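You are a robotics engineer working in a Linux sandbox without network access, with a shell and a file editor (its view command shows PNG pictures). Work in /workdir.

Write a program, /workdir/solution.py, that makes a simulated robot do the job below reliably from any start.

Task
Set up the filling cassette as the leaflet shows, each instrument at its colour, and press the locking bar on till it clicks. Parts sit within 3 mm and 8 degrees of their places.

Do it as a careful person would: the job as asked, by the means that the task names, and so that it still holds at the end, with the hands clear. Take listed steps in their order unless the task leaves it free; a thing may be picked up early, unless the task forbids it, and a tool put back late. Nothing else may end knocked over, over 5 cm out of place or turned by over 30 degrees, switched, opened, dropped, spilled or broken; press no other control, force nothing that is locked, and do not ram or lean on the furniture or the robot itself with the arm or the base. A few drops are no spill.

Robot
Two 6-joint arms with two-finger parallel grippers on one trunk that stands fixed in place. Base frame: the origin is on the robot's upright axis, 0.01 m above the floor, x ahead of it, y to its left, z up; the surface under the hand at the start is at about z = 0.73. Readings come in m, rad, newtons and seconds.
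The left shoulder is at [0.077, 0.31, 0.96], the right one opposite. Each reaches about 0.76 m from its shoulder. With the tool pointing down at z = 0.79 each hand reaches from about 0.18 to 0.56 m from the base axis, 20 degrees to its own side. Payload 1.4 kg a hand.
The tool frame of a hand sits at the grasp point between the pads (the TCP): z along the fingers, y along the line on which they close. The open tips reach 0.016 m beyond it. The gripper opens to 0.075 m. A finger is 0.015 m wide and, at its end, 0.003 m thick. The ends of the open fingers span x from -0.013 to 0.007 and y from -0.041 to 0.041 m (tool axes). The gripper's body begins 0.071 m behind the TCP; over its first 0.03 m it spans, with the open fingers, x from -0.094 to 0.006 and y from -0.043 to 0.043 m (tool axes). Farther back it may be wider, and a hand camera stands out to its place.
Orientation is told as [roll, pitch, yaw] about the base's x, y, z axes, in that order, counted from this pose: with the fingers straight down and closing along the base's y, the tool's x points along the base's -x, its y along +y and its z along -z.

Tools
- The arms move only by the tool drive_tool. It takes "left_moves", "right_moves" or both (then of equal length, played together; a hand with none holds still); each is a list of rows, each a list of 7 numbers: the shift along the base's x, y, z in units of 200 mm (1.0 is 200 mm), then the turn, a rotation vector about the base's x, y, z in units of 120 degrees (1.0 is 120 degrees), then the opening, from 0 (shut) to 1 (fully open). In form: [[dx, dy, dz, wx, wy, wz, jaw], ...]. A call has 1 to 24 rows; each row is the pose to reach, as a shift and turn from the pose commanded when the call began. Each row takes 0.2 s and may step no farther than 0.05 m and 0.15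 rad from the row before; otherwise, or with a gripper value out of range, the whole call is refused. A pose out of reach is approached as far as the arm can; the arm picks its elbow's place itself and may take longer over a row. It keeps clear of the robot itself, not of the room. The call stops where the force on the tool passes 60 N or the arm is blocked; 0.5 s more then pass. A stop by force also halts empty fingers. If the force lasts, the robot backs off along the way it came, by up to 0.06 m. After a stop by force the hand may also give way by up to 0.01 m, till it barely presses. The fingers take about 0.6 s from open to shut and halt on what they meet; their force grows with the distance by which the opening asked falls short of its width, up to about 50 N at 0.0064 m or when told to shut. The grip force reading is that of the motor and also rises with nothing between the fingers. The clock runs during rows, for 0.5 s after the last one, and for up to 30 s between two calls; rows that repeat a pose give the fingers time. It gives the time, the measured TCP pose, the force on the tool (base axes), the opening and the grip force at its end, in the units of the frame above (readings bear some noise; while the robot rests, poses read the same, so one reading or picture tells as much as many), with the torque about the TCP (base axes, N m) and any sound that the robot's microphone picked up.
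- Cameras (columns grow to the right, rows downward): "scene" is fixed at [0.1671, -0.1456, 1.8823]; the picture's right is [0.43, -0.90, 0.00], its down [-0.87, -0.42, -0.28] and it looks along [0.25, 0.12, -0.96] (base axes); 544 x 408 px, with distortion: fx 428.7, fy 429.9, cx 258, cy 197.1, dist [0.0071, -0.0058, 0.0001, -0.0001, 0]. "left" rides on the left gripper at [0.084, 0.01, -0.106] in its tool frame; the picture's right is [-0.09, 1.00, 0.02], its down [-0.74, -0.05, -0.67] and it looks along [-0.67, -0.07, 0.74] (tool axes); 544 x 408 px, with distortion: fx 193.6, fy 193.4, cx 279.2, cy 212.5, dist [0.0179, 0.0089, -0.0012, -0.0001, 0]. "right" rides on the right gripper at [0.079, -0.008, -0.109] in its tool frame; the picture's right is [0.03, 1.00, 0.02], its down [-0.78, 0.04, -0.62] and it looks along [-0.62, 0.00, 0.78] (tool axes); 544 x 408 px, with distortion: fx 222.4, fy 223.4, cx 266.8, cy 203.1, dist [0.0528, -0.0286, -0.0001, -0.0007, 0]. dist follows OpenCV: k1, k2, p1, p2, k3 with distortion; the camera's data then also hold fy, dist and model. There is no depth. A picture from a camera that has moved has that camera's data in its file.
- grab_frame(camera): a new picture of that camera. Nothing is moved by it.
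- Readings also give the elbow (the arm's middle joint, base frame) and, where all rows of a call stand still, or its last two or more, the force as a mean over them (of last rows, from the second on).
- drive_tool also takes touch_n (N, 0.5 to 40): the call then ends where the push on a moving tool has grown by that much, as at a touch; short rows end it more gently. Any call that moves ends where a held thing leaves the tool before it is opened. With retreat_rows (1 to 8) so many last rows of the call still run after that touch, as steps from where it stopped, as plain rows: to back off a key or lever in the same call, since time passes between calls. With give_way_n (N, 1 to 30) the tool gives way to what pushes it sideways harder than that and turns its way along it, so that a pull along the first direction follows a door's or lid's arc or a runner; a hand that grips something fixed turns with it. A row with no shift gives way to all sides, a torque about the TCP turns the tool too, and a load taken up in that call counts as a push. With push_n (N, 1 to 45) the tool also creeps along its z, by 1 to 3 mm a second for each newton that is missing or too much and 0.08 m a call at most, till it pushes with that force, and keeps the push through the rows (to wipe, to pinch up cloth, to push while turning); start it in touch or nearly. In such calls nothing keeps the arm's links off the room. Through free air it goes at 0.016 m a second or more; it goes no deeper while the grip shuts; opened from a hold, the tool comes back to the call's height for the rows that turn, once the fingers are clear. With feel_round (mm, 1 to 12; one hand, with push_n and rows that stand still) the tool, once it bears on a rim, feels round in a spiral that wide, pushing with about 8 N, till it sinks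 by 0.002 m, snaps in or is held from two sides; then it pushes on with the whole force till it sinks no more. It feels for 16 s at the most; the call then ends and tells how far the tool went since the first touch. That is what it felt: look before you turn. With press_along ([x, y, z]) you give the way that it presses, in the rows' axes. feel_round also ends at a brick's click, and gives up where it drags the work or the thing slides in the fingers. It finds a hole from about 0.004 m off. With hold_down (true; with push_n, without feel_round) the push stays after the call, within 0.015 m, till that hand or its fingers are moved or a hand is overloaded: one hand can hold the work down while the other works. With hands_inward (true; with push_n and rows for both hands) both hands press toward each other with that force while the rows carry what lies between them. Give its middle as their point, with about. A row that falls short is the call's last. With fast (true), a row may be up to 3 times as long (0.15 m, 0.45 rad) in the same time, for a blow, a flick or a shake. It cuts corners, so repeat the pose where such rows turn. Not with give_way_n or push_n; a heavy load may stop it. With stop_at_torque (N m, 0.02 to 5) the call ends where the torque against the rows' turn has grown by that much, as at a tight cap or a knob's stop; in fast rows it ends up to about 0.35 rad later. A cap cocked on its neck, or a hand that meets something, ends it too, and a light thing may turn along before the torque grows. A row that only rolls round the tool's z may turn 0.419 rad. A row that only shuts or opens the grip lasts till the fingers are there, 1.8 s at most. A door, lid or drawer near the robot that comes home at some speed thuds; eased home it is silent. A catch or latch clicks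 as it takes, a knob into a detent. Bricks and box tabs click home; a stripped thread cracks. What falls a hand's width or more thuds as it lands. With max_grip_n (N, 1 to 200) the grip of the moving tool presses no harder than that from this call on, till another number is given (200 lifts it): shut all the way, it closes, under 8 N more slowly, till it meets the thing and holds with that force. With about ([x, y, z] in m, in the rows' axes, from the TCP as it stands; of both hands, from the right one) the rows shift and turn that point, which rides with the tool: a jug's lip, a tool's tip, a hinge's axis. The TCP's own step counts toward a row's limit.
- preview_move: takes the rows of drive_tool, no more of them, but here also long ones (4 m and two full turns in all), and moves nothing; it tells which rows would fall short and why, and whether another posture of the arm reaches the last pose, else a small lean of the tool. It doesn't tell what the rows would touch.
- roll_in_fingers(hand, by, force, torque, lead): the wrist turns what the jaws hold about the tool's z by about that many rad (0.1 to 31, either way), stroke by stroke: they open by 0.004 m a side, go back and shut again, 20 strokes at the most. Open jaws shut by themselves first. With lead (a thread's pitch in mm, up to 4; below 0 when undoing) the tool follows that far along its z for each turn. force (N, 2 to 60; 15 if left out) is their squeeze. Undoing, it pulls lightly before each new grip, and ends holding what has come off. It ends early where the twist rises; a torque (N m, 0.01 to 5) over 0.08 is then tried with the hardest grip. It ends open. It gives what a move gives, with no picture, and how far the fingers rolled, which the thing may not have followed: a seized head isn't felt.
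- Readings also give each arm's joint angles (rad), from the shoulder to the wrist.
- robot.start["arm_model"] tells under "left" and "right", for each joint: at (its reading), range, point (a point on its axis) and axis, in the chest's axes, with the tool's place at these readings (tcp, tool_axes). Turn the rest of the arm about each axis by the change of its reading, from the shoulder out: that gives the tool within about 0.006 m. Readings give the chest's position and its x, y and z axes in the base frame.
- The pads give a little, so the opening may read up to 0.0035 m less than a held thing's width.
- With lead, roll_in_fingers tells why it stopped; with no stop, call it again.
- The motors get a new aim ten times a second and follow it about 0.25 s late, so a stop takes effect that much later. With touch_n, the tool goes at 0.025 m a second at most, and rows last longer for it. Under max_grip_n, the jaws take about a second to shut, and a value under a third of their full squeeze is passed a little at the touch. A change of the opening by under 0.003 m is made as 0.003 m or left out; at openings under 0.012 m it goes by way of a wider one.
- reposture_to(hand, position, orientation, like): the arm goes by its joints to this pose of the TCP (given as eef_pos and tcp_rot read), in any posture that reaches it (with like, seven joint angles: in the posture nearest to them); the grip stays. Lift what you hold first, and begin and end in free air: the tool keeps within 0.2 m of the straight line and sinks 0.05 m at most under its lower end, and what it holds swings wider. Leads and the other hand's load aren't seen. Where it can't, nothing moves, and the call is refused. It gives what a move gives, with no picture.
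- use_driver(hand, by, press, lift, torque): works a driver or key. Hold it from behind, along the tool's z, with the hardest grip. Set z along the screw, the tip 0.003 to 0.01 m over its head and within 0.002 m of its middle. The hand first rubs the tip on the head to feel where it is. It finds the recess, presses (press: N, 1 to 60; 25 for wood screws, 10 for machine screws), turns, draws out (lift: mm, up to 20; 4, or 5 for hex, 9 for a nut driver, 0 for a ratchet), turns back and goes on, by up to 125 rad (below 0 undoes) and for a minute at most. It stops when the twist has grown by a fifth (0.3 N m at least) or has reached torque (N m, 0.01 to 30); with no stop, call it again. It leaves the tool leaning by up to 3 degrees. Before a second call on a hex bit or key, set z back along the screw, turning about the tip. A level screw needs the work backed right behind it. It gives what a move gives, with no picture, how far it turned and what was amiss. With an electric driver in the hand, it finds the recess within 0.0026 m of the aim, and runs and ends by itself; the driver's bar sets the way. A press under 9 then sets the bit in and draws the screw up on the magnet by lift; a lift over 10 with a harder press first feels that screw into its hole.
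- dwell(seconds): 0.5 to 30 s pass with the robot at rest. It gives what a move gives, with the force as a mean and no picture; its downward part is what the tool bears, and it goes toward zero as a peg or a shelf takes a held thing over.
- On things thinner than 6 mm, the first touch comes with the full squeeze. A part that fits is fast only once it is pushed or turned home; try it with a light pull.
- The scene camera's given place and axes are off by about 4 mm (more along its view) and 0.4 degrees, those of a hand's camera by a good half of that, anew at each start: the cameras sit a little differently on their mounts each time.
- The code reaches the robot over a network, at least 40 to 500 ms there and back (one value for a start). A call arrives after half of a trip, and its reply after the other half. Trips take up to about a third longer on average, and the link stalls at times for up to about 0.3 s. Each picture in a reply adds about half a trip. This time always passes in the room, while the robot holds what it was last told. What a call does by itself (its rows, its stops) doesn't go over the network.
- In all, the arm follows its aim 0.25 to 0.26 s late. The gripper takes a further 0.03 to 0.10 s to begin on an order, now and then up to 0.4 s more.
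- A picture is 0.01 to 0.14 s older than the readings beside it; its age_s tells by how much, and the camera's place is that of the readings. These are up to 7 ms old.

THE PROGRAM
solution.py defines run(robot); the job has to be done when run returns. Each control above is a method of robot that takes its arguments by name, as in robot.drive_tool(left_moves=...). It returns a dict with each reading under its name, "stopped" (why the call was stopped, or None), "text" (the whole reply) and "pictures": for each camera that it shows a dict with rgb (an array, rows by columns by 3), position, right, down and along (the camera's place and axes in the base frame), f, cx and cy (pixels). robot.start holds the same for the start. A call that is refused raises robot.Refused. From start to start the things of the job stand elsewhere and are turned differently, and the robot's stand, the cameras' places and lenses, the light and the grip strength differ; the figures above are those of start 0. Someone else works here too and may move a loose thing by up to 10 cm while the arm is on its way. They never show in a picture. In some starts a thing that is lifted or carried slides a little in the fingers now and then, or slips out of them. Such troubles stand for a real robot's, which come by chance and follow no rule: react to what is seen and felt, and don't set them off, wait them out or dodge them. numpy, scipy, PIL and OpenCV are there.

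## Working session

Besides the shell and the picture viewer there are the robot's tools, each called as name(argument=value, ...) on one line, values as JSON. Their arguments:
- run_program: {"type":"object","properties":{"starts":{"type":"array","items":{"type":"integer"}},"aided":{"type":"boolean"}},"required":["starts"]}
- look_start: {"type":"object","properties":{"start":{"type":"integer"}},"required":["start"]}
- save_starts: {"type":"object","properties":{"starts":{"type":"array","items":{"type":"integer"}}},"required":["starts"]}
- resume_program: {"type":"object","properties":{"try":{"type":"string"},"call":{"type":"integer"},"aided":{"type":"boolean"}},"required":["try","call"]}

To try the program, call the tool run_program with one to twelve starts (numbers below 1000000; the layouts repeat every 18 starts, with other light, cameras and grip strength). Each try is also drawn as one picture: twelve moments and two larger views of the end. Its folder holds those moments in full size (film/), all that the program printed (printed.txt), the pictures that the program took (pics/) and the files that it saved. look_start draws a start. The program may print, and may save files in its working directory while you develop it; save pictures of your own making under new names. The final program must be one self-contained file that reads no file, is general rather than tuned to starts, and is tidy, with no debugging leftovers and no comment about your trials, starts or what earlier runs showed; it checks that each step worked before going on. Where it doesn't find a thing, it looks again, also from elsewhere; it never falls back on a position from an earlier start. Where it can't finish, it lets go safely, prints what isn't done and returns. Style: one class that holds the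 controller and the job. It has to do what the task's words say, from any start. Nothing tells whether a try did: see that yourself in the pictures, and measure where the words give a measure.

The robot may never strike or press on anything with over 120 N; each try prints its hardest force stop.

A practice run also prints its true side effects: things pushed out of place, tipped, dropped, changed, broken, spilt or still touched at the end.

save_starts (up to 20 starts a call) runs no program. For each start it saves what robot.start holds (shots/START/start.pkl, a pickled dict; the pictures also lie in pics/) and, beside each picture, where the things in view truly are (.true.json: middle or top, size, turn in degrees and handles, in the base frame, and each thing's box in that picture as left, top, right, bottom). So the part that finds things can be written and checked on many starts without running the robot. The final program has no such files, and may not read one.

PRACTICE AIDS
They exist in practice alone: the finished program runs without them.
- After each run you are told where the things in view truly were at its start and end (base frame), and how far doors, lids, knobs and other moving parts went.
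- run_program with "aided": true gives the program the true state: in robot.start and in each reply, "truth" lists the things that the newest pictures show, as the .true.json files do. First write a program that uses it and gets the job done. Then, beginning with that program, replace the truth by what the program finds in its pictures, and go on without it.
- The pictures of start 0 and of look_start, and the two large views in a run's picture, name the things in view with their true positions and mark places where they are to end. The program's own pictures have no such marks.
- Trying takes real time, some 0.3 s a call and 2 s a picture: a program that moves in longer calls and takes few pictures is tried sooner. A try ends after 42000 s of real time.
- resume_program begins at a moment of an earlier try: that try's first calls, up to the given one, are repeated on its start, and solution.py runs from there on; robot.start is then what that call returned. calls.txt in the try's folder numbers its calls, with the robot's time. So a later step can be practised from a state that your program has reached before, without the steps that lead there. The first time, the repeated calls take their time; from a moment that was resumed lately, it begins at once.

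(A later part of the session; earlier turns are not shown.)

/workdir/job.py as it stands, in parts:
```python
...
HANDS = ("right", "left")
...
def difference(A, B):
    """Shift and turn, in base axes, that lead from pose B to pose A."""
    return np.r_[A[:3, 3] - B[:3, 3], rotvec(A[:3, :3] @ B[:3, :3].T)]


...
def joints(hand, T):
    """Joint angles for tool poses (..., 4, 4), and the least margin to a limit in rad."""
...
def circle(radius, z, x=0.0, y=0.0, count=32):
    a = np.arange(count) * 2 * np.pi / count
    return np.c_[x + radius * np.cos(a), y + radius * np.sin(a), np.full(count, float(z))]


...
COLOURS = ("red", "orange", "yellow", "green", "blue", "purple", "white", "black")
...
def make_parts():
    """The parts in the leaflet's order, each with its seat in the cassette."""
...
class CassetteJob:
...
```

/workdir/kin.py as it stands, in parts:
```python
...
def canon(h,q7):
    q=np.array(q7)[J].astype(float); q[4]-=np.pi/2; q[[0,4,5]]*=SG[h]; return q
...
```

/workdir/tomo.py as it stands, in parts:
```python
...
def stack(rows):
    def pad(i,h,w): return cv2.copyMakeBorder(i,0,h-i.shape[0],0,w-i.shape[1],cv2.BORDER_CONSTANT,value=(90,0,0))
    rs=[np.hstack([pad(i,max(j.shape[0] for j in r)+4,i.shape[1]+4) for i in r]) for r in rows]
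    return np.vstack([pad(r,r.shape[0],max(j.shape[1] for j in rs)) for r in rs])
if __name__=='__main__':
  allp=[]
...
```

```bash
cd /workdir && grep -v '^    ' runs/008_start1/log.txt | sed 's/  */ /g' | cut -c1-150 | grep -v '^ error' | head -150
```

```text
 search rail [ 446. -308.6]
 found rail [ 418.6 -324.8 738.7] [-0. -0. 1.]
 found rail [ 387.5 -334.3 738.8] [-0. 0. 1.]
 found liner cup [ 511.7 -295.7 737.1] [ 0. -0. 1.]
 found bur stand [ 510.4 -260.8 757.1] [-0. 1. 0.]
 found locking bar [ 473.9 -313.2 737.8] [-0. 0. 1.]
 search red instrument [446. 311.4]
 found orange instrument [399.8 374.2 751.8] [0. 0. 1.]
 found yellow instrument [434.6 218.8 743.8] [0. 0. 1.]
 found green instrument [412.2 441.4 746. ] [0. 0. 1.]
 found blue instrument [405.4 343.4 753.8] [0. 0. 1.]
 found purple instrument [427.2 251.3 746.7] [0. 0. 1.]
 found black instrument [412.2 312.4 752.7] [0. 0. 1.]
 search red instrument [340.2 323.6]
 found red instrument [419.4 283.8 752.4] [0. 0. 1.]
 found white instrument [397.1 405.8 743.7] [0. 0. 1.]
 search pellet holder [ 460.4 -305.8]
 search pellet holder [ 530.4 -305.8]
 found pellet holder [ 532.6 -386.3 737.6] [-0. -0. 1.]
PLAN 47 rail right yaw 12 pitch 20 roll -0 > yaw 5 pitch 20 roll 0 cost 0.6 [-0. -0. 19.]
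 at grasp [ 0.5 0.5 0.3 0.9 -1.8 -2.7]
 gap 14.5 15.891328798693147 25.1
 down 3.7497721745943817 2.1879581426816896 [-0.5, -0.8, -0.5]
 INSPECT rail True 0.8 0.4 [-0.6 -0.2 0.3]
PLAN 73 rail right yaw 9 pitch 5 roll -0 > yaw 5 pitch 5 roll 0 cost 0.1 [-0. -0. 17.6]
 at grasp [-0.3 0.1 0.1 0.9 0.1 1.3]
 gap 14.5 15.891328798693147 25.3
 down 3.169867663096728 2.7715811061604922 [-5.2, -4.7, 1.2]
 INSPECT rail True 0.4 0.4 [ 0.1 -0.2 0.3]
PLAN 103 red instrument left yaw 12 pitch 10 roll 0 > yaw 5 pitch 10 roll 0 cost 1.6 [ 0. 0. -0.4]
 at grasp [-0.1 1. 0.1 -1.1 1.9 -2.7]
 gap 9.299999999999999 10.594219199128764 32.4
 down 1.7408967207899875 3.310606938290661 [-1.1, -0.3, 4.1]
 INSPECT red instrument True 2.5 2.1 [-0. 2.4 2. ]
PLAN 126 red instrument left yaw 5 pitch 25 roll 0 > yaw 5 pitch 25 roll 0 cost 2.5 [-21.2 0. 0.8]
 at grasp [-0.2 -0.7 0.4 0.6 -1. -1.8]
 gap 9.2 10.594219199128764 32.8
 down 1.6267122023454763 2.0552210198749865 [-2.4, 2.5, 5.2]
 INSPECT red instrument True 1.0 2.6 [-0.1 0.8 2.3]
PLAN 154 orange instrument left yaw 12 pitch 5 roll 0 > yaw 5 pitch 5 roll -0 cost 0.1 [ 0. 0. -0.9]
 at grasp [ 0.2 -0.1 -0. -0.2 -4.7 -1.2]
 gap 9.5 10.594219199128764 30.6
 down 0.556584163792001 0.6528444691451529 [5.0, -2.2, 3.7]
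 INSPECT orange instrument True 0.8 0.7 [-0.5 0.2 0.7]
PLAN 184 yellow instrument left yaw 12 pitch 5 roll 0 > yaw 5 pitch 5 roll -0 cost 1.0 [ 0. -0. 3.]
 at grasp [-1.5 0.5 0.7 -0.1 2. -3.3]
 gap 9.299999999999999 10.594219199128764 32.1
 down 1.5107120485765644 0.6977055324920434 [4.9, -3.2, 2.5]
 INSPECT yellow instrument True 1.0 0.6 [0.3 0.9 0.5]
PLAN 214 green instrument left yaw 12 pitch 5 roll 0 > yaw 5 pitch 5 roll -0 cost 1.0 [-0. 0. 3.]
SETBACK 216 the green instrument has moved
PLAN 216 green instrument left yaw 12 pitch 10 roll -0 > yaw 5 pitch 10 roll -0 cost 0.2 [-0. -0. -0.4]
 at grasp [-2.4 0.1 -1.2 -5.6 4.7 -3.6]
 gap 9.5 10.594219199128764 21.7
 down 1.028924090869461 2.591616841078781 [-2.2, 1.8, 3.9]
 INSPECT green instrument True 2.0 1.1 [0.2 1.9 1. ]
PLAN 242 green instrument left yaw 5 pitch 0 roll -0 > yaw 5 pitch 0 roll -0 cost 0.3 [ 0. -0. -1.5]
 at grasp [ 0.8 -0.9 0.7 -6.7 -3.5 4.2]
 gap 9.5 10.594219199128764 22.0
 down 0.8725377171822892 0.060666923994756594 [5.2, -2.3, 2.1]
 INSPECT green instrument True 0.9 0.9 [-0.1 -0.7 -0.8]
PLAN 268 blue instrument left yaw 12 pitch 5 roll 0 > yaw 5 pitch 5 roll 0 cost 0.1 [ 0. 0. -0.9]
 at grasp [-1.2 0.5 -0.3 -1.2 0.8 0. ]
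 gap 9.2 10.594219199128764 34.3
 down 2.967795811513077 4.338570339566306 [-4.0, 2.3, -0.5]
 INSPECT blue instrument True 3.4 3.5 [0.1 3.2 3.2]
PLAN 299 blue instrument right yaw 5 pitch 10 roll -0 > yaw 5 pitch 10 roll -0 cost 0.2 [ 0. -0. -0.4]
 at grasp [ 0.2 0.5 0.1 2. -2.7 -4.2]
 gap 9.299999999999999 10.594219199128764 31.4
 down 2.394348063093823 3.0098541302016057 [-5.1, -3.9, 0.5]
 INSPECT blue instrument True 4.4 2.6 [-0.3 4.2 2.1]
PLAN 326 blue instrument left yaw 5 pitch 5 roll -0 > yaw 5 pitch 5 roll 0 cost 0.5 [ 0. 0. -0.9]
 at grasp [-0.1 0.3 0.2 -0.6 0.8 1.3]
 gap 9.5 10.594219199128764 27.0
 down 0.5986001652688044 2.111232966235055 [3.3, -2.7, 7.8]
 INSPECT blue instrument True 0.4 2.8 [ 0.1 -0.3 2.4]
PLAN 347 purple instrument left yaw 11 pitch 10 roll 0 > yaw 5 pitch 10 roll -0 cost 0.1 [ 0. 0. -0.4]
 at grasp [-1.5 0.2 -0.3 -2. 2.1 -0.4]
 gap 9.299999999999999 10.594219199128764 29.9
 down 2.3443244177332603 1.7221117277812503 [-3.7, 2.8, 3.5]
 INSPECT purple instrument True 2.5 2.0 [0. 2.3 1.9]
PLAN 375 purple instrument right yaw 6 pitch 10 roll 0 > yaw 5 pitch 10 roll -0 cost 0.2 [ 0. 0. -0.4]
 at grasp [ 1. 1.1 1. 3.6 -1.8 0.5]
 gap 9.299999999999999 10.594219199128764 30.7
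 down 1.1215691688601706 1.9009715704700891 [5.2, 3.1, 1.6]
 INSPECT purple instrument True 1.3 1.3 [0.6 0.8 1.1]
PLAN 398 white instrument left yaw 12 pitch 15 roll 0 > yaw 5 pitch 15 roll 0 cost 0.2 [0. 0. 0.1]
 at grasp [-1.5 -0.9 -0.5 -4.4 1.1 2.4]
 gap 9.5 10.594219199128764 22.5
 down 1.3610972564555137 2.306393614663116 [-4.8, 4.7, 0.1]
 INSPECT white instrument True 1.5 2.3 [0.5 1.3 1.9]
PLAN 425 black instrument left yaw 12 pitch 20 roll 0 > yaw 5 pitch 20 roll -0 cost 1.8 [-21.2 0. 0.5]
 at grasp [-0.7 0.7 -0.2 -0.2 -1. 0.3]
 gap 9.5 10.594219199128764 23.7
 down 1.4317033756307564 2.513568660383325 [1.5, -2.9, 5.0]
 INSPECT black instrument True 1.7 0.9 [0.7 1.4 0.9]
PLAN 456 pellet holder right yaw -15 pitch 5 roll -0 > yaw 50 pitch 5 roll -0 cost 0.1 [-0. 0. 21.4]
 at grasp [ 0.2 0.8 0.5 0.6 -4.4 0. ]
 gap 24.1 25.426126077909032 20.7
 down 1.0182586034667938 2.083565819149036 [2.2, 2.3, 2.1]
 INSPECT pellet holder False 0.6 1.3 [ 0.5 0.1 -1.2]
PLAN 482 pellet holder right yaw 65 pitch 10 roll -0 > yaw 50 pitch 10 roll -0 cost 0.2 [ 0. 0. 21.9]
 at grasp [ 0.3 0.2 -0.1 0.1 -0.3 -2.1]
 gap 24.400000000000002 25.426126077909032 26.2
 down 3.183442685164592 3.7822587055905688 [-3.5, -0.7, 9.0]
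 INSPECT pellet holder False 1.1 0.1 [ 0.2 -1. 0.1]
PLAN 512 pellet holder right yaw 50 pitch 10 roll 0 > yaw 50 pitch 10 roll -0 cost 0.2 [ 0. 0. 21.9]
 at grasp [0.7 0.4 0.5 1.9 4.1 0.6]
 gap 24.299999999999997 25.426126077909032 26.6
 down 6.356654273813088 8.345348784558837 [1.9, 0.1, 11.9]
 INSPECT pellet holder False 9.2 9.5 [-4. 5.5 9. ]
PLAN 540 pellet holder right yaw 65 pitch 5 roll 1 > yaw 51 pitch 8 roll 0 cost 0.1 [ 0. 0. 21.4]
 at grasp [ 0.5 -0.7 0.1 1. -1.1 -4.1]
 gap 24.400000000000002 25.426126077909032 26.4
 down 1.0709334047605341 4.285012570145574 [1.7, 1.4, 3.2]
SETBACK 571 the pellet holder is not where it was
PLAN 571 liner cup right yaw -0 pitch 5 roll -0 > yaw 66 pitch 5 roll 0 cost 0.1 [-0. 0. 18.2]
 at grasp [-1. 0.2 -1.6 -1.9 1.9 2.6]
 gap 30.700000000000003 31.782657597386294 21.1
 down 1.5246980377782535 2.3629361316377384 [4.1, 2.9, 4.6]
 INSPECT liner cup False 1.4 2.6 [ 0.5 -1.2 2.4]
PLAN 599 liner cup right yaw 96 pitch 0 roll 0 > yaw 66 pitch 0 roll 0 cost 0.2 [ 0. 0. 17.6]
 at grasp [-0.3 1.1 -1.3 1.5 3.2 0.1]
 gap 30.3 31.782657597386294 26.2
 down 2.02048933424567 2.6579031183959767 [4.5, 2.2, 4.7]
 INSPECT liner cup False 0.2 2.5 [ 0. -0.1 2.4]
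PLAN 623 liner cup right yaw 66 pitch 10 roll -0 > yaw 66 pitch 10 roll 0 cost 0.2 [ 0. 0. 18.7]
 at grasp [ 0.6 1.4 0.7 0.7 -0.1 -0.5]
 gap 30.0 31.782657597386294 26.6
 down 0.3359289555846564 0.8197979734501093 [-3.2, -1.6, 0.6]
 INSPECT liner cup False 1.1 3.0 [-0.6 -0.8 2.8]
PLAN 645 liner cup right yaw 95 pitch 5 roll 0 > yaw 66 pitch 5 roll 0 cost 0.2 [ 0. 0. 18.2]
 at grasp [-0.1 0.1 0.8 -0.9 0.1 1.3]
 gap 30.0 31.782657597386294 26.7
 down 0.9685710666983819 7.907991859050001 [-0.1, 0.9, 15.6]
 INSPECT liner cup False 1.3 3.6 [ 0.7 -1. 3.4]
SETBACK 673 no grip brings the bur stand to its place
SETBACK 673 no grip brings the bur stand to its place
SETBACK 673 no grip brings the bur stand to its place
SETBACK 673 no grip brings the bur stand to its place
PLAN 673 locking bar right yaw 7 pitch 15 roll -0 > yaw 6 pitch 15 roll -0 cost 0.2 [ 0. 0. 18.6]
 at grasp [ 1.2 0.2 -0.4 1.6 -2.9 -0.3]
 gap 41.5 42.376876796515056 20.5
 down 3.853254777830854 8.22101430037392 [-4.2, -4.9, 11.4]
 pressed 10 ght_grip_force: 21.7|right_joint angles: [0.702, 1.052, 0.0, 0.963, 0.915, 1.717, 0.595]|right_elbow: [0.2501, -0.1388, 1.0909]|right join
 pressed 20 ght_grip_force: 21.3|right_joint angles: [0.702, 1.052, 0.0, 0.969, 0.909, 1.717, 0.595]|right_elbow: [0.2501, -0.1388, 1.0909]|right join
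 pressed 30 rip_force: 21.5|right_joint angles: [0.702, 1.056, 0.0, 0.977, 0.906, 1.719, 0.595]|right_elbow: [0.2511, -0.1389, 1.09]|right joints allo
 pressed 40 ce: 20.9|right_joint angles: [0.702, 1.066, 0.0, 0.984, 0.899, 1.719, 0.595]|right_elbow: [0.252, -0.1381, 1.0879]|right joints allow a tu
 SOUND 707 heard snap
 INSPECT locking bar False 1.9 1.8 [ 0.9 -0.5 1.1]
```

View /workdir/runs/008_start1/film.png

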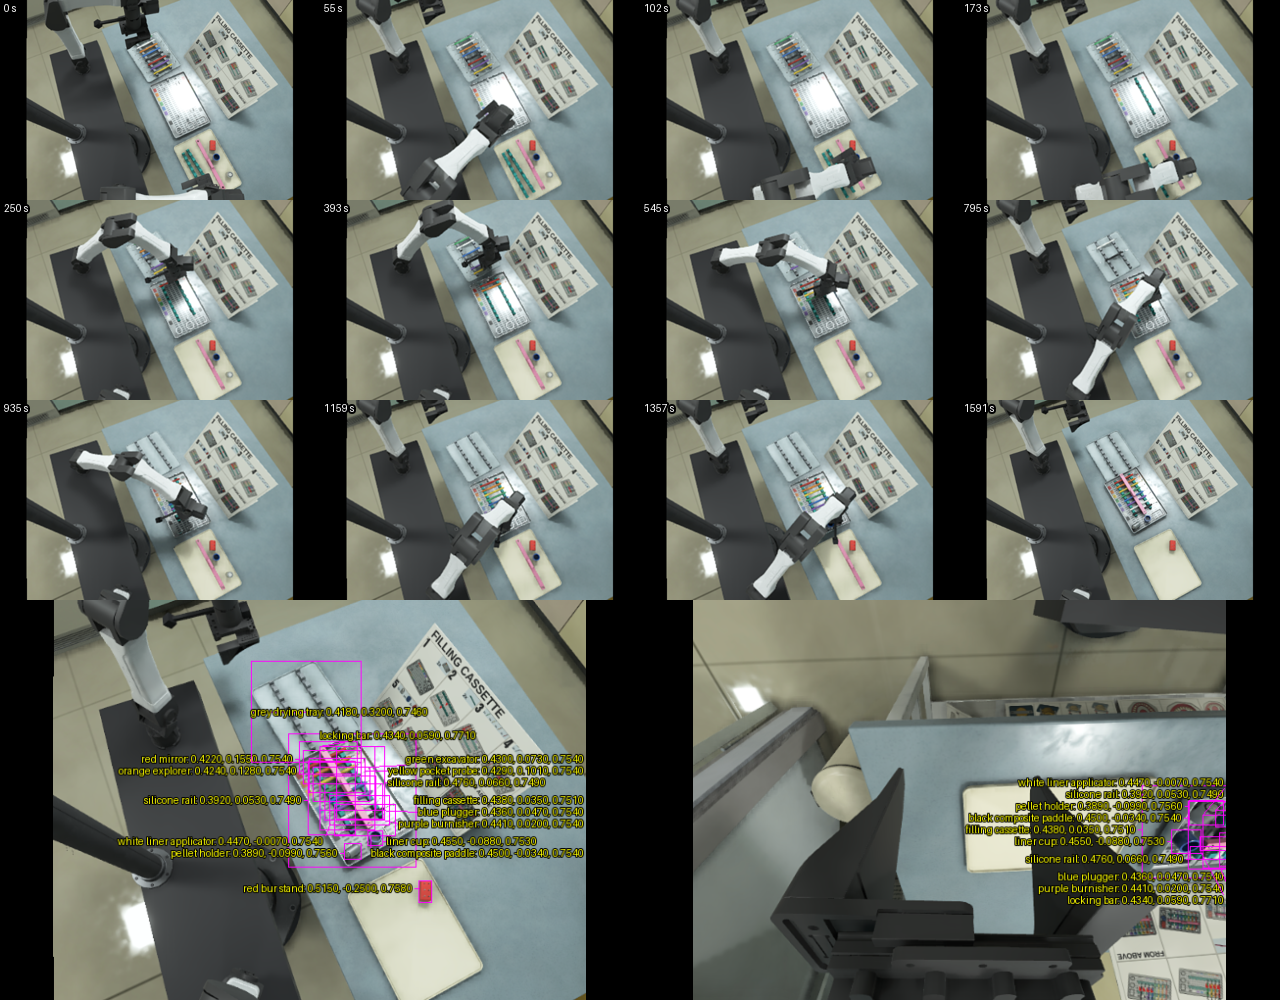

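```bash
cd /workdir && cat > rec.py <<'E'
import os,sys; os.environ['OFFLINE']='1'
from job import *
import pickle,glob,time
from tomo import stack
np.set_printoptions(precision=1,suppress=True,linewidth=200)
def load(run):
    d=glob.glob(f'runs/{run}*')[0]; R=Record(**pickle.load(open(d+'/rec.pkl','rb'))); R.dir=d; return R
def view(R,n):
    v=copy.copy(R.shots[n]); v.rgb=v.rgb.astype(np.float32)*(1 if v.balance is None else v.balance); v.free=np.unpackbits(v.free).reshape(408,544).astype(np.float32); v.maps={}; return v
def state(R,n):
    v=view(R,n); j=CassetteJob.__new__(CassetteJob); j.unit=R.unit; j.table=R.table; j.berths=list(R.berths); j.cassette=v.cassette; j.parts=make_parts(); j.arms=copy.deepcopy(R.arms); j.robot=Record(n=n); j.chance=np.random.default_rng(0)
    for p,(T,s) in zip(j.parts,v.parts): p.pose,p.seated=T,s
    if v.held: a=j.arms[v.name]; a.held=j.parts[v.held[0]]; a.hold=v.held[1]
    return j,v
def thing(v,name):
    L=[t for t in v.truth if t['name'].startswith(name)]; return L[0] if L else None
def pic(v,marks=(),k=1.5,crop=(0,0,544,240)):
    x0,y0,x1,y1=crop; im=cv2.resize(np.clip(v.rgb[y0:y1,x0:x1,::-1],0,255).astype(np.uint8),None,fx=k,fy=k,interpolation=cv2.INTER_CUBIC)
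    for px,c in marks:
        for p in px: cv2.circle(im,tuple(np.round(((p-[x0,y0]+.5)*k-.5)*8).astype(int).tolist()),5,c,-1,cv2.LINE_AA,3)
    im=np.ascontiguousarray(im[::-1,::-1]); cv2.putText(im,str(v.n),(4,18),0,.6,(0,255,255),2); return im
def sheet(ims,cols=2,name='a'): cv2.imwrite(f'v/{name}.png',stack([ims[i:i+cols] for i in range(0,len(ims),cols)]))
if __name__=='__main__':
    R=load(sys.argv[1]); ns=[min(R.shots,key=lambda m:abs(m-int(n))) for n in sys.argv[2:]]; big=len(ns)<=6
    sheet([pic(view(R,n),k=1.5 if big else 1) for n in ns],2 if big else 3)
E
L=runs/008_start1/log.txt; sed -n '/^PLAN 47/,/^PLAN 73/p' $L | sed 's/  */ /g' | cut -c1-130; sed -n '/^PLAN 673/,$p' $L | sed 's/  */ /g' | cut -c1-110 | grep -v 'cassette None' | head -48; python3 - <<'E'
from rec import *
R=load('008'); last=None
for n,v in R.shots.items():
    t=thing(v,'filling'); 
    if t and (last is None or abs(np.array(t['centre'])-last).max()>.0011): print(n,t); last=np.array(t['centre'])
for n in range(694,712):
    name,k,r=R.calls[n-1]
    if name=='drive_tool': print(n,{a:b for a,b in k.items() if 'moves' not in a},r['clock'],r['right_eef_pos'],r['right_contact_force'],r.get('heard'),[x for x in r if not x.startswith(('left','right','chest'))])
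    else: print(n,thing(R.shots[n],'locking'))
v=R.shots[max(R.shots)]
print([(t['name'][:6],t['tilt']) for t in v.truth])
E
python3 rec.py 008 67 69 478 481 597 696
```

```text
PLAN 47 rail right yaw 12 pitch 20 roll -0 > yaw 5 pitch 20 roll 0 cost 0.6 [-0. -0. 19.]
 fit 49 rail [ 0.4 0. -0.5 -3.5 -4.6 -2.4] sh 1.00 e 0.78 t 0.49 f 0.89 
 fit 49 rail [ 0.4 0.1 -0.5 -2.7 -4.8 -1.3] sh 1.00 e 0.72 t 0.50 f 0.93 
 fit 49 locking bar [ 0.6 -0. -0.6 -2.3 7.1 -0.1] sh 0.98 e 0.80 t 0.40 f 0.77 
 fit 52 rail [ 0.6 0.9 0.7 -3.1 -9.2 2.3] sh 0.94 e 0.75 t 0.44 f 0.91 
 at grasp [ 0.5 0.5 0.3 0.9 -1.8 -2.7]
 gap 14.5 15.891328798693147 25.1
 fit 56 rail [ 3.5 1.2 -3.1 -0.9 10.3 0.9] sh 0.84 e 0.69 t 0.59 f 0.94 
 fit 59 rail [-0.1 -0. -0. -0.8 5.5 -0.9] sh 0.91 e 0.63 t 0.76 f 0.96 
 cassette None
 error [-0.1 0.8 22.3 6.9 -1.7 3.6]
 fit 61 rail [ 0. 0. -0. 0.6 -0.1 -1. ] sh 0.91 e 0.66 t 0.73 f 0.96 
 cassette None
 error [ 0.4 -0.9 12. -0.5 2.6 -2.8]
 fit 63 rail [ 0. 0.1 0.1 5.7 1. -2.3] sh 0.91 e 0.62 t 0.67 f 0.96 
 cassette [-1.1 0.5 1. 2.1 -1.6 2.4]
 error [-1.8 0.9 5.9 6.2 -1.5 -6.4]
 fit 65 rail [-0.1 0.1 0.1 5.5 4.6 -0.8] sh 0.91 e 0.64 t 0.74 f 0.96 
 cassette None
 error [ 0.4 -0.7 14. 1.5 -12.7 -4.6]
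 fit 67 rail [ 0. -0. -0. 0.1 0.6 0.7] sh 0.91 e 0.65 t 0.72 f 0.96 
 cassette [-0.3 0.3 -0.6 -1.6 0.9 1.3]
 error [ 0.1 -0.7 10.8 3.1 -2.2 -2.3]
 fit 69 rail [ 0. -0. 0.4 -4.8 -0.8 -2.3] sh 0.91 e 0.62 t 0.64 f 0.93 
 cassette [-0.1 -0.4 0.7 -0.2 4.5 -1.7]
 error [ 1.3 -3.5 -2. -16. 1. -0.4]
 down 3.7497721745943817 2.1879581426816896 [-0.5, -0.8, -0.5]
 fit 73 rail [-3.4 -1.4 2.3 0.7 -6. -0.2] sh 1.00 e 0.65 t 0.63 f 0.91 
 cassette [ 0.2 -0.3 -0.1 0.1 -1.3 0.6]
 INSPECT rail True 0.8 0.4 [-0.6 -0.2 0.3]
PLAN 73 rail right yaw 9 pitch 5 roll -0 > yaw 5 pitch 5 roll 0 cost 0.1 [-0. -0. 17.6]
PLAN 673 locking bar right yaw 7 pitch 15 roll -0 > yaw 6 pitch 15 roll -0 cost 0.2 [ 0. 0. 18.6]
 fit 675 locking bar [ 0.6 -0.1 0.1 -4.4 1.5 -0.3] sh 1.00 e 0.74 t 0.36 f 0.81 
 fit 675 bur stand [ 1.5 0.5 1.2 -0.5 -2.4 -6.2] sh 0.61 e 0.48 t 0.50 f 0.79 
 fit 678 locking bar [ 0.6 -0.2 0.3 -3.7 -0.3 0.2] sh 0.99 e 0.73 t 0.36 f 0.81 
 at grasp [ 1.2 0.2 -0.4 1.6 -2.9 -0.3]
 gap 41.5 42.376876796515056 20.5
 fit 682 locking bar [-0.3 -0.1 0.1 -0.7 0.1 -1.7] sh 0.92 e 0.73 t 0.38 f 0.80 
 fit 685 locking bar [ 0. 0. 0.1 0.3 -2.6 0.8] sh 0.92 e 0.76 t 0.60 f 0.92 
 error [ 3.1 1.5 29.2 1.4 -4.8 6.1]
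 fit 687 locking bar [ 0. -0. 0. 0.3 0.4 0.1] sh 0.92 e 0.78 t 0.57 f 0.92 
 error [-2.6 -1.2 11.4 -5.7 4.6 -0.3]
 fit 689 locking bar [ 0. 0. -0. -0. -3.3 2.4] sh 0.92 e 0.79 t 0.58 f 0.92 
 error [-0.2 -0.2 10.6 1.4 0.9 -0.6]
 fit 691 locking bar [ 0. 0.1 0. 4.5 -3.4 -0.1] sh 0.92 e 0.77 t 0.53 f 0.91 
 error [ 0.4 0.8 14.8 -5.2 -5. 1.7]
 fit 693 locking bar [-0. 0. 0. 0.1 -1.3 -0.5] sh 0.92 e 0.79 t 0.53 f 0.91 
 error [ 1.1 -1.1 13. -5.1 -0.4 -2.6]
 fit 695 locking bar [ 0.1 0. -0.1 -0.2 -3.6 0.3] sh 0.92 e 0.76 t 0.54 f 0.92 
 error [ 0.1 0.2 13.3 -4.9 0.2 2.7]
 fit 697 locking bar [-0.1 -0.1 0.3 -6.8 4.4 0.6] sh 0.92 e 0.79 t 0.53 f 0.92 
 error [ 1.1 -3.2 8.1 -8.1 0.4 3.7]
 down 3.853254777830854 8.22101430037392 [-4.2, -4.9, 11.4]
 pressed 10 ght_grip_force: 21.7|right_joint angles: [0.702, 1.052, 0.0, 0.963, 0.915, 1.717, 0.595]|right_elb
 fit 699 locking bar [-0. 0. 0. -0.2 1.2 -0.1] sh 0.92 e 0.79 t 0.53 f 0.91 
 error [ 1.1 -3.2 8.1 -6.9 0.4 3.7]
 pressed 20 ght_grip_force: 21.3|right_joint angles: [0.702, 1.052, 0.0, 0.969, 0.909, 1.717, 0.595]|right_elb
 fit 701 locking bar [-0.1 -0. 0. -1.1 5.6 -0. ] sh 0.92 e 0.80 t 0.53 f 0.91 
 error [ 0.9 -2.5 6.7 -0.9 1.9 3.3]
 pressed 30 rip_force: 21.5|right_joint angles: [0.702, 1.056, 0.0, 0.977, 0.906, 1.719, 0.595]|right_elbow: [
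 fit 703 locking bar [-0.1 0. 0. -1. 3.9 -0.1] sh 0.92 e 0.80 t 0.54 f 0.91 
 error [-0.8 -0.9 2.9 9. 7.5 2.8]
 pressed 40 ce: 20.9|right_joint angles: [0.702, 1.066, 0.0, 0.984, 0.899, 1.719, 0.595]|right_elbow: [0.252, 
 fit 705 locking bar [-0.1 -0. 0.1 -1.4 3.8 -0. ] sh 0.87 e 0.79 t 0.52 f 0.91 
 error [-1.9 0.7 -3.2 20.1 14.1 2.6]
 SOUND 707 heard snap
 fit 709 locking bar [ 0.1 1. 4.4 3.8 -5.2 -9.9] sh 1.00 e 0.76 t 0.56 f 0.92 
 INSPECT locking bar False 1.9 1.8 [ 0.9 -0.5 1.1]
PLAN 709 locking bar left yaw 5 pitch 10 roll 0 > yaw 6 pitch 10 roll -0 cost 0.5 [-0. -0. 18.2]
 fit 712 locking bar [ 0.5 0.5 -0.7 -0.9 -3.2 -5.4] sh 1.00 e 0.79 t 0.50 f 0.84 
 fit 715 locking bar [-0.5 -0.8 0.2 -0.8 -4.9 -1.3] sh 0.98 e 0.76 t 0.58 f 0.89 
 at grasp [ 1.1 -0.2 0.4 -7. -0. 0.5]
 gap 41.5 42.376876796515056 20.8
 fit 719 locking bar [0.1 0.1 0.2 1.4 1.4 1. ] sh 0.91 e 0.76 t 0.62 f 0.92 
 fit 722 locking bar [ 0.4 2.1 -1.3 43. -14.8 -4.9] sh 0.92 e 0.76 t 0.59 f 0.88 
 error [ 8.8 2.7 18.2 -8.5 -70.8 -8. ]
 fit 724 locking bar [ 0.2 -0.2 -0.3 -5.9 -15.5 4. ] sh 0.92 e 0.74 t 0.62 f 0.92 
 error [ 3.6 1.2 7.7 -15.3 -8.2 8. ]
 fit 726 locking bar [ 0.3 0. -0.2 4.2 -11.2 1.7] sh 0.92 e 0.75 t 0.63 f 0.92 
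3 {'name': 'filling cassette', 'centre': [0.45, 0.002, 0.751], 'size': [0.306, 0.2, 0.038], 'yaw': -86.0, 'tilt': 0, 'foot_top_z': [0.732, 0.77]}
617 {'name': 'filling cassette', 'centre': [0.45, 0.004, 0.751], 'size': [0.306, 0.2, 0.038], 'yaw': -86.0, 'tilt': 0, 'foot_top_z': [0.732, 0.77]}
722 {'name': 'filling cassette', 'centre': [0.445, 0.013, 0.764], 'size': [0.306, 0.2, 0.038], 'yaw': -85.0, 'tilt': 5, 'foot_top_z': [0.732, 0.796]}
724 {'name': 'filling cassette', 'centre': [0.448, 0.009, 0.754], 'size': [0.306, 0.2, 0.038], 'yaw': -84.0, 'tilt': 1, 'foot_top_z': [0.732, 0.777]}
726 {'name': 'filling cassette', 'centre': [0.451, 0.006, 0.759], 'size': [0.306, 0.2, 0.038], 'yaw': -85.0, 'tilt': 1, 'foot_top_z': [0.737, 0.782]}
728 {'name': 'filling cassette', 'centre': [0.449, 0.005, 0.76], 'size': [0.306, 0.2, 0.038], 'yaw': -85.0, 'tilt': 1, 'foot_top_z': [0.738, 0.783]}
730 {'name': 'filling cassette', 'centre': [0.453, 0.001, 0.751], 'size': [0.306, 0.2, 0.038], 'yaw': -85.0, 'tilt': 0, 'foot_top_z': [0.732, 0.77]}
756 {'name': 'filling cassette', 'centre': [0.451, 0.003, 0.751], 'size': [0.306, 0.2, 0.038], 'yaw': -85.0, 'tilt': 0, 'foot_top_z': [0.732, 0.77]}
758 {'name': 'filling cassette', 'centre': [0.446, 0.01, 0.753], 'size': [0.306, 0.2, 0.038], 'yaw': -85.0, 'tilt': 1, 'foot_top_z': [0.732, 0.774]}
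760 {'name': 'filling cassette', 'centre': [0.447, 0.011, 0.757], 'size': [0.306, 0.2, 0.038], 'yaw': -85.0, 'tilt': 3, 'foot_top_z': [0.731, 0.783]}
762 {'name': 'filling cassette', 'centre': [0.447, 0.009, 0.755], 'size': [0.306, 0.2, 0.038], 'yaw': -85.0, 'tilt': 2, 'foot_top_z': [0.732, 0.779]}
764 {'name': 'filling cassette', 'centre': [0.451, 0.009, 0.758], 'size': [0.306, 0.2, 0.038], 'yaw': -85.0, 'tilt': 2, 'foot_top_z': [0.733, 0.782]}
766 {'name': 'filling cassette', 'centre': [0.45, 0.006, 0.761], 'size': [0.306, 0.2, 0.038], 'yaw': -85.0, 'tilt': 1, 'foot_top_z': [0.738, 0.784]}
768 {'name': 'filling cassette', 'centre': [0.45, 0.003, 0.751], 'size': [0.306, 0.2, 0.038], 'yaw': -85.0, 'tilt': 0, 'foot_top_z': [0.732, 0.77]}
694 {} 1435.4 [0.4473, 0.029, 0.8004] [-5.1, -4.6, -0.1] None ['stopped', 'text', 'clock']
695 {'name': 'locking bar', 'centre': [0.449, 0.029, 0.783], 'size': [0.247, 0.017, 0.021], 'yaw': 94.0, 'tilt': 0, 'foot_top_z': [0.772, 0.794]}
696 {} 1440.2 [0.4502, 0.0305, 0.7951] [-4.2, -4.9, 11.4] None ['stopped', 'text', 'clock']
697 {'name': 'locking bar', 'centre': [0.452, 0.032, 0.78], 'size': [0.247, 0.017, 0.021], 'yaw': 95.0, 'tilt': 0, 'foot_top_z': [0.769, 0.791]}
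698 {'push_n': 10, 'press_along': [0, 0, -1]} 1442.6 [0.4502, 0.0305, 0.7951] [-4.9, -4.0, 11.0] None ['stopped', 'text', 'clock']
699 {'name': 'locking bar', 'centre': [0.452, 0.032, 0.78], 'size': [0.247, 0.017, 0.021], 'yaw': 95.0, 'tilt': 0, 'foot_top_z': [0.769, 0.791]}
700 {'push_n': 20, 'press_along': [0, 0, -1]} 1445.0 [0.4499, 0.0298, 0.7933] [1.1, 1.1, 21.0] None ['stopped', 'text', 'clock']
701 {'name': 'locking bar', 'centre': [0.452, 0.032, 0.78], 'size': [0.247, 0.017, 0.021], 'yaw': 95.0, 'tilt': 0, 'foot_top_z': [0.77, 0.791]}
702 {'push_n': 30, 'press_along': [0, 0, -1]} 1447.3 [0.4483, 0.0283, 0.7896] [-2.2, -1.8, 29.5] None ['stopped', 'text', 'clock']
703 {'name': 'locking bar', 'centre': [0.452, 0.032, 0.78], 'size': [0.247, 0.017, 0.021], 'yaw': 95.0, 'tilt': 0, 'foot_top_z': [0.77, 0.791]}
704 {'push_n': 40, 'press_along': [0, 0, -1]} 1449.7 [0.4472, 0.027, 0.7835] [-1.0, -0.3, 41.1] None ['stopped', 'text', 'clock']
705 {'name': 'locking bar', 'centre': [0.452, 0.032, 0.78], 'size': [0.247, 0.017, 0.021], 'yaw': 95.0, 'tilt': 0, 'foot_top_z': [0.769, 0.791]}
706 {} 1452.4 [0.4517, 0.0314, 0.7977] [0.3, 0.9, 0.4] None ['stopped', 'text', 'clock']
707 {} 1454.5 [0.4528, 0.0318, 0.8153] [-0.2, -1.3, -0.5] snap ['stopped', 'text', 'clock', 'heard']
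708 {} 1455.7 [0.4528, 0.0319, 0.8158] [-1.0, -0.6, -2.2] None ['stopped', 'text', 'clock']
709 {'name': 'locking bar', 'centre': [0.448, 0.029, 0.771], 'size': [0.247, 0.017, 0.021], 'yaw': 94.0, 'tilt': 0, 'foot_top_z': [0.76, 0.781]}
710 {} 1460.9 [0.2358, -0.4809, 0.9259] [-1.6, 0.6, -0.3] None ['stopped', 'text', 'clock']
711 {} 1465.5 [0.2357, -0.481, 0.9259] [-0.5, 0.3, 0.6] None ['stopped', 'text', 'clock']
[('fillin', 0), ('silico', 0), ('silico', 0), ('red mi', 15), ('orange', 15), ('yellow', 15), ('green ', 15), ('blue p', 15), ('purple', 15), ('white ', 15), ('black ', 15), ('red bu', 0), ('liner ', 0), ('pellet', 70), ('lockin', 0), ('casset', 0)]
```

View /workdir/v/a.png

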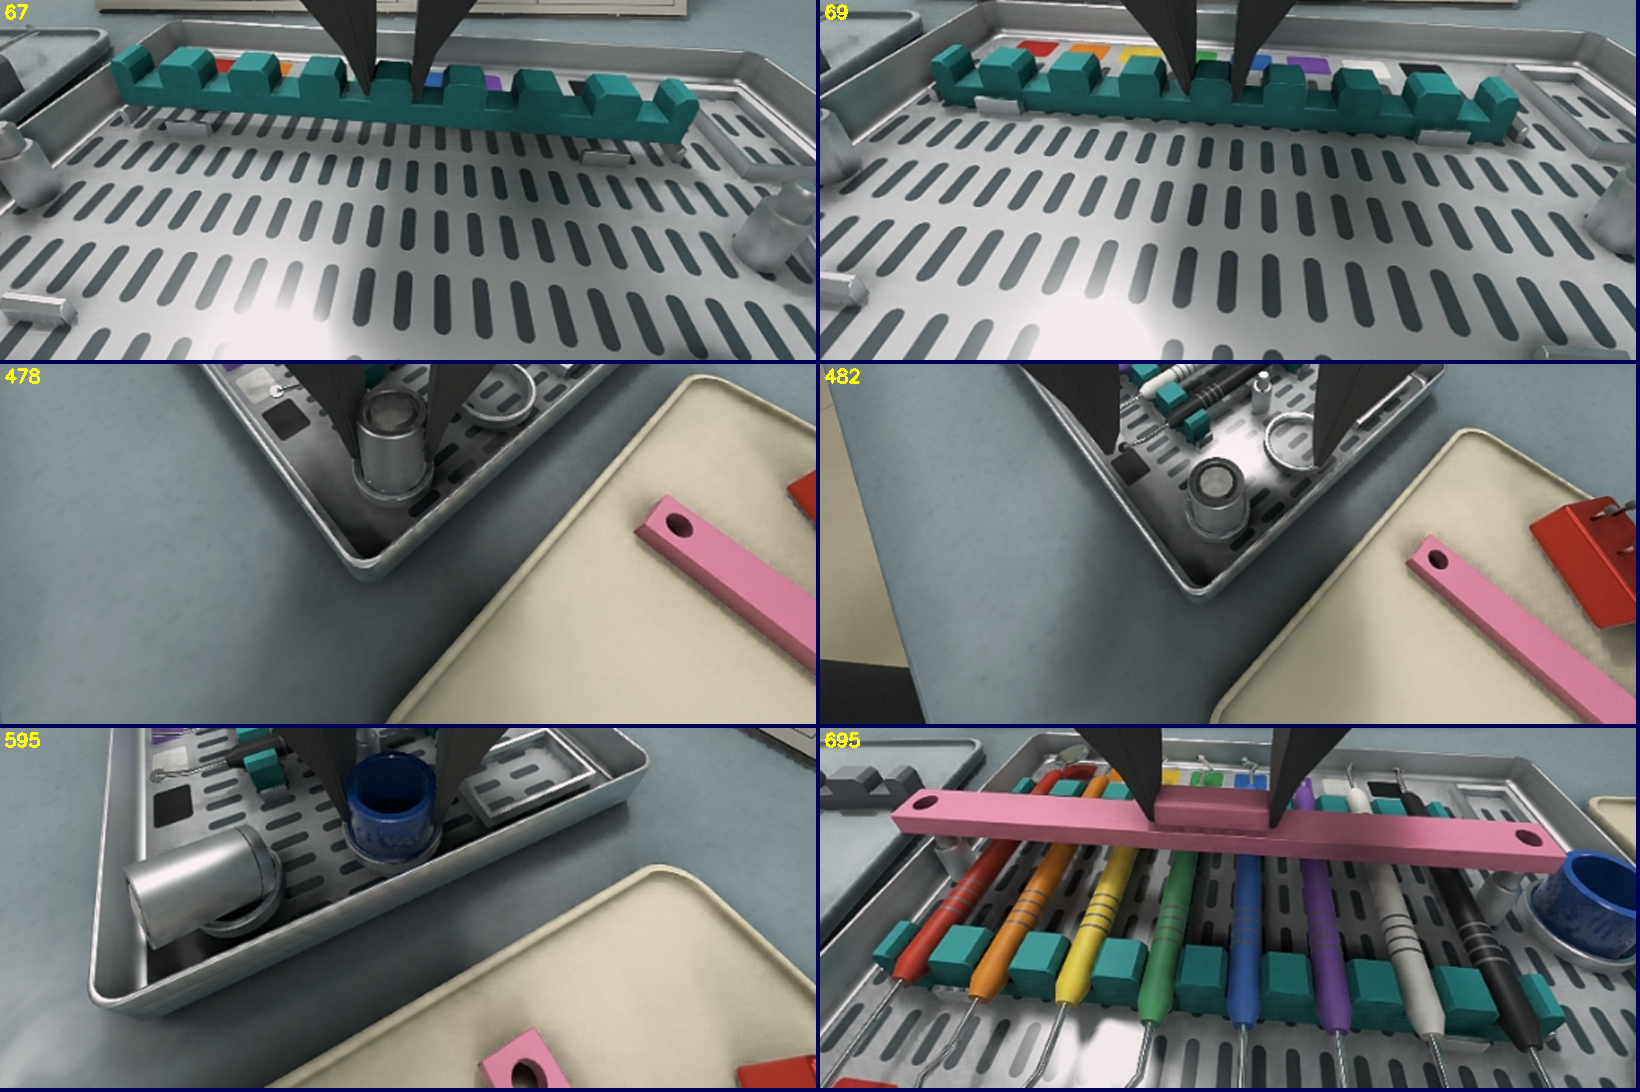

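```bash
cd /workdir && python3 - <<'E'
from rec import *
R=load('008')
for n in list(R.shots)[0:60:8]: print(n,[(t['name'][:3],t['tilt']) for t in R.shots[n].truth if t['name'].split()[0] in COLOURS and 'stand' not in t['name']])
print(set(t['name'] for v in R.shots.values() for t in v.truth)); print([t for t in R.shots[max(R.shots)].truth if t['name'].startswith('casset')])
import kin
def qread(r,h): return kin.canon(h,r[h+'_joint angles'])
E={h:[] for h in HANDS}
for n,v in R.shots.items():
    name,k,r=R.calls[n-2]; h=v.name
    if name!='drive_tool' or h+'_moves' not in k: continue
    qc=joints(h,v.command)[0]; q=qread(r,h); q2=joints(h,v.told)[0]
    if 57<n<70 or 684<n<698: print(n,len(k[h+'_moves']),(qc*1e3),(q-qc)*1e3,difference(v.told,v.command)*1e3,r[h+'_contact_force'])
    if len(k[h+'_moves'])==20 and r[h+'_contact_force'][2]<5: E[h].append(np.r_[q-qc,difference(v.told,v.command)]*1e3)
for h in HANDS: print(h,len(E[h]),np.median(E[h],0),np.percentile(abs(E[h]-np.median(E[h],0)),68,axis=0))
print(R.calls[60][2]['text'])
E
```

```text
3 [('red', 6), ('ora', 6), ('yel', 6), ('gre', 6), ('blu', 6), ('pur', 6), ('whi', 6), ('bla', 6)]
21 [('red', 6), ('ora', 6), ('yel', 6), ('gre', 6), ('blu', 6), ('pur', 6), ('whi', 6), ('bla', 6)]
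37 [('red', 6), ('ora', 6), ('yel', 6), ('gre', 6), ('blu', 6), ('pur', 6), ('whi', 6), ('bla', 6)]
59 [('red', 6), ('ora', 6), ('yel', 6), ('gre', 6), ('blu', 6), ('pur', 6), ('whi', 6), ('bla', 6)]
78 [('red', 6), ('ora', 6), ('yel', 6), ('gre', 6), ('blu', 6), ('pur', 6), ('whi', 6), ('bla', 6)]
97 [('red', 6), ('ora', 6), ('yel', 6), ('gre', 6), ('blu', 6), ('pur', 6), ('whi', 6), ('bla', 6)]
120 [('red', 5), ('ora', 6), ('yel', 6), ('gre', 6), ('blu', 6), ('pur', 6), ('whi', 6), ('bla', 6)]
142 [('red', 16), ('ora', 6), ('yel', 6), ('gre', 6), ('blu', 6), ('pur', 6), ('whi', 6), ('bla', 6)]
{'pellet holder', 'green excavator', 'cream fittings tray', 'black composite paddle', 'blue plugger', 'grey drying tray', 'cassette leaflet', 'red bur stand', 'locking bar', 'filling cassette', 'yellow pocket probe', 'purple burnisher', 'white liner applicator', 'silicone rail', 'red mirror', 'liner cup', 'orange explorer'}
[{'name': 'cassette leaflet', 'centre': [0.71, 0.065, 0.865], 'size': [0.42, 0.193, 0.265], 'yaw': -80.0, 'tilt': 0, 'foot_top_z': [0.732, 0.997]}]
59 22 [ 677.5 1092.2  903.   851.9  199.3  566.1] [-0.5 -3.2 10.  -8.9 -4.1 -4.1] [-0.6 -0.2 -1.1  1.9  1.5  4.4] [-0.3, -1.1, 0.4]
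61 20 [ 679.  1104.1  929.   809.9  205.8  569.5] [ -0.    3.9 -11.    7.1   0.4  -2.5] [ 0.3  0.3  0.5 -1.5  0.9  2.7] [-7.6, -6.6, -1.3]
63 20 [ 678.3 1098.7  946.1  796.7  202.5  566.8] [ 0.7  4.3  1.9 -0.7 -0.3  0.2] [-1.6 -1.  -3.  -4.2  4.8  1. ] [3.1, 2.2, -1.0]
65 20 [ 680.9 1096.2  938.   803.3  205.2  563.6] [ 0.1 -5.2  6.  -2.3 -1.   1.4] [-0.7 -0.4  1.6  2.5  1.  -1.2] [-4.8, -2.9, -1.8]
67 20 [ 684.2 1102.6  936.2  802.6  213.4  560.9] [-0.2  4.4 -9.2  9.4 -2.2  3.1] [-0.4  0.1  0.5 -0.5  4.2 -1.7] [-5.1, -3.4, 0.9]
69 20 [ 685.1 1115.7  957.   767.9  215.   560.1] [  0.9   5.3  -4.  -10.9   3.2  -0.1] [ 2.1  1.1 -1.   3.5 -8.2 -0.4] [-0.5, -0.8, -0.5]
685 20 [ 704.6 1014.8  961.9  956.2  148.9  597. ] [  4.4   3.2 -17.9  13.8  -5.7  -0. ] [-1.5  2.8  3.1  4.5  4.4  5.2] [-0.2, 0.6, 1.5]
687 20 [ 699.8 1031.3  995.2  907.9  153.9  597.3] [ 2.2 -3.3  1.8  0.1  1.3 -2.3] [-0.4  0.4  1.3 -0.2 -1.9  4.8] [-3.3, -3.3, 0.4]
689 20 [ 702.7 1035.4  980.3  921.4  147.4  601.3] [ 0.3  6.6 -6.3  3.6 -1.2 -1.3] [-0.1  0.3 -1.1 -0.9  2.7  1.7] [-2.1, -1.9, -1.2]
691 20 [ 703.1 1031.2  980.8  923.8  147.5  601.2] [ 1.9 -3.2  0.2  1.2 -1.3 -1.2] [-1.   0.5  1.2  0.3  1.   3.6] [-5.0, -3.6, -1.2]
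693 20 [ 702.3 1042.6  964.1  934.7  148.4  601.5] [  2.7   6.4 -15.1   6.3   1.8   2.5] [ 0.2  1.6  0.7 -0.4 -1.4  1.2] [-4.5, -4.6, -0.5]
695 20 [ 701.2 1040.9  967.1  936.2  145.9  598.9] [ 1.8  3.1 -9.1  2.8  0.3  0.1] [-0.4  1.4  1.   0.  -1.4  4.2] [-5.1, -4.6, -0.1]
697 20 [ 700.4 1060.6  984.7  900.9  144.6  599.7] [  1.6  -8.6 -21.7  14.1   1.6  -4.7] [  2.6   2.6   9.3   7.  -11.7   6. ] [-4.2, -4.9, 11.4]
right 79 [ 0.3  0.6 -2.   1.  -0.3 -0.1 -0.   0.1  0.4  0.   1.1  1. ] [1.5 3.5 4.8 4.9 2.1 2.3 0.8 0.6 1.  1.9 2.8 2.3]
left 82 [ 0.6 -1.8  7.9 -3.6  1.6  0.4 -0.8  0.4 -0.3  0.3  1.6 -0.2] [1.5 3.6 8.1 4.7 2.6 2.4 1.1 0.9 1.4 2.9 3.3 2. ]
taken
```

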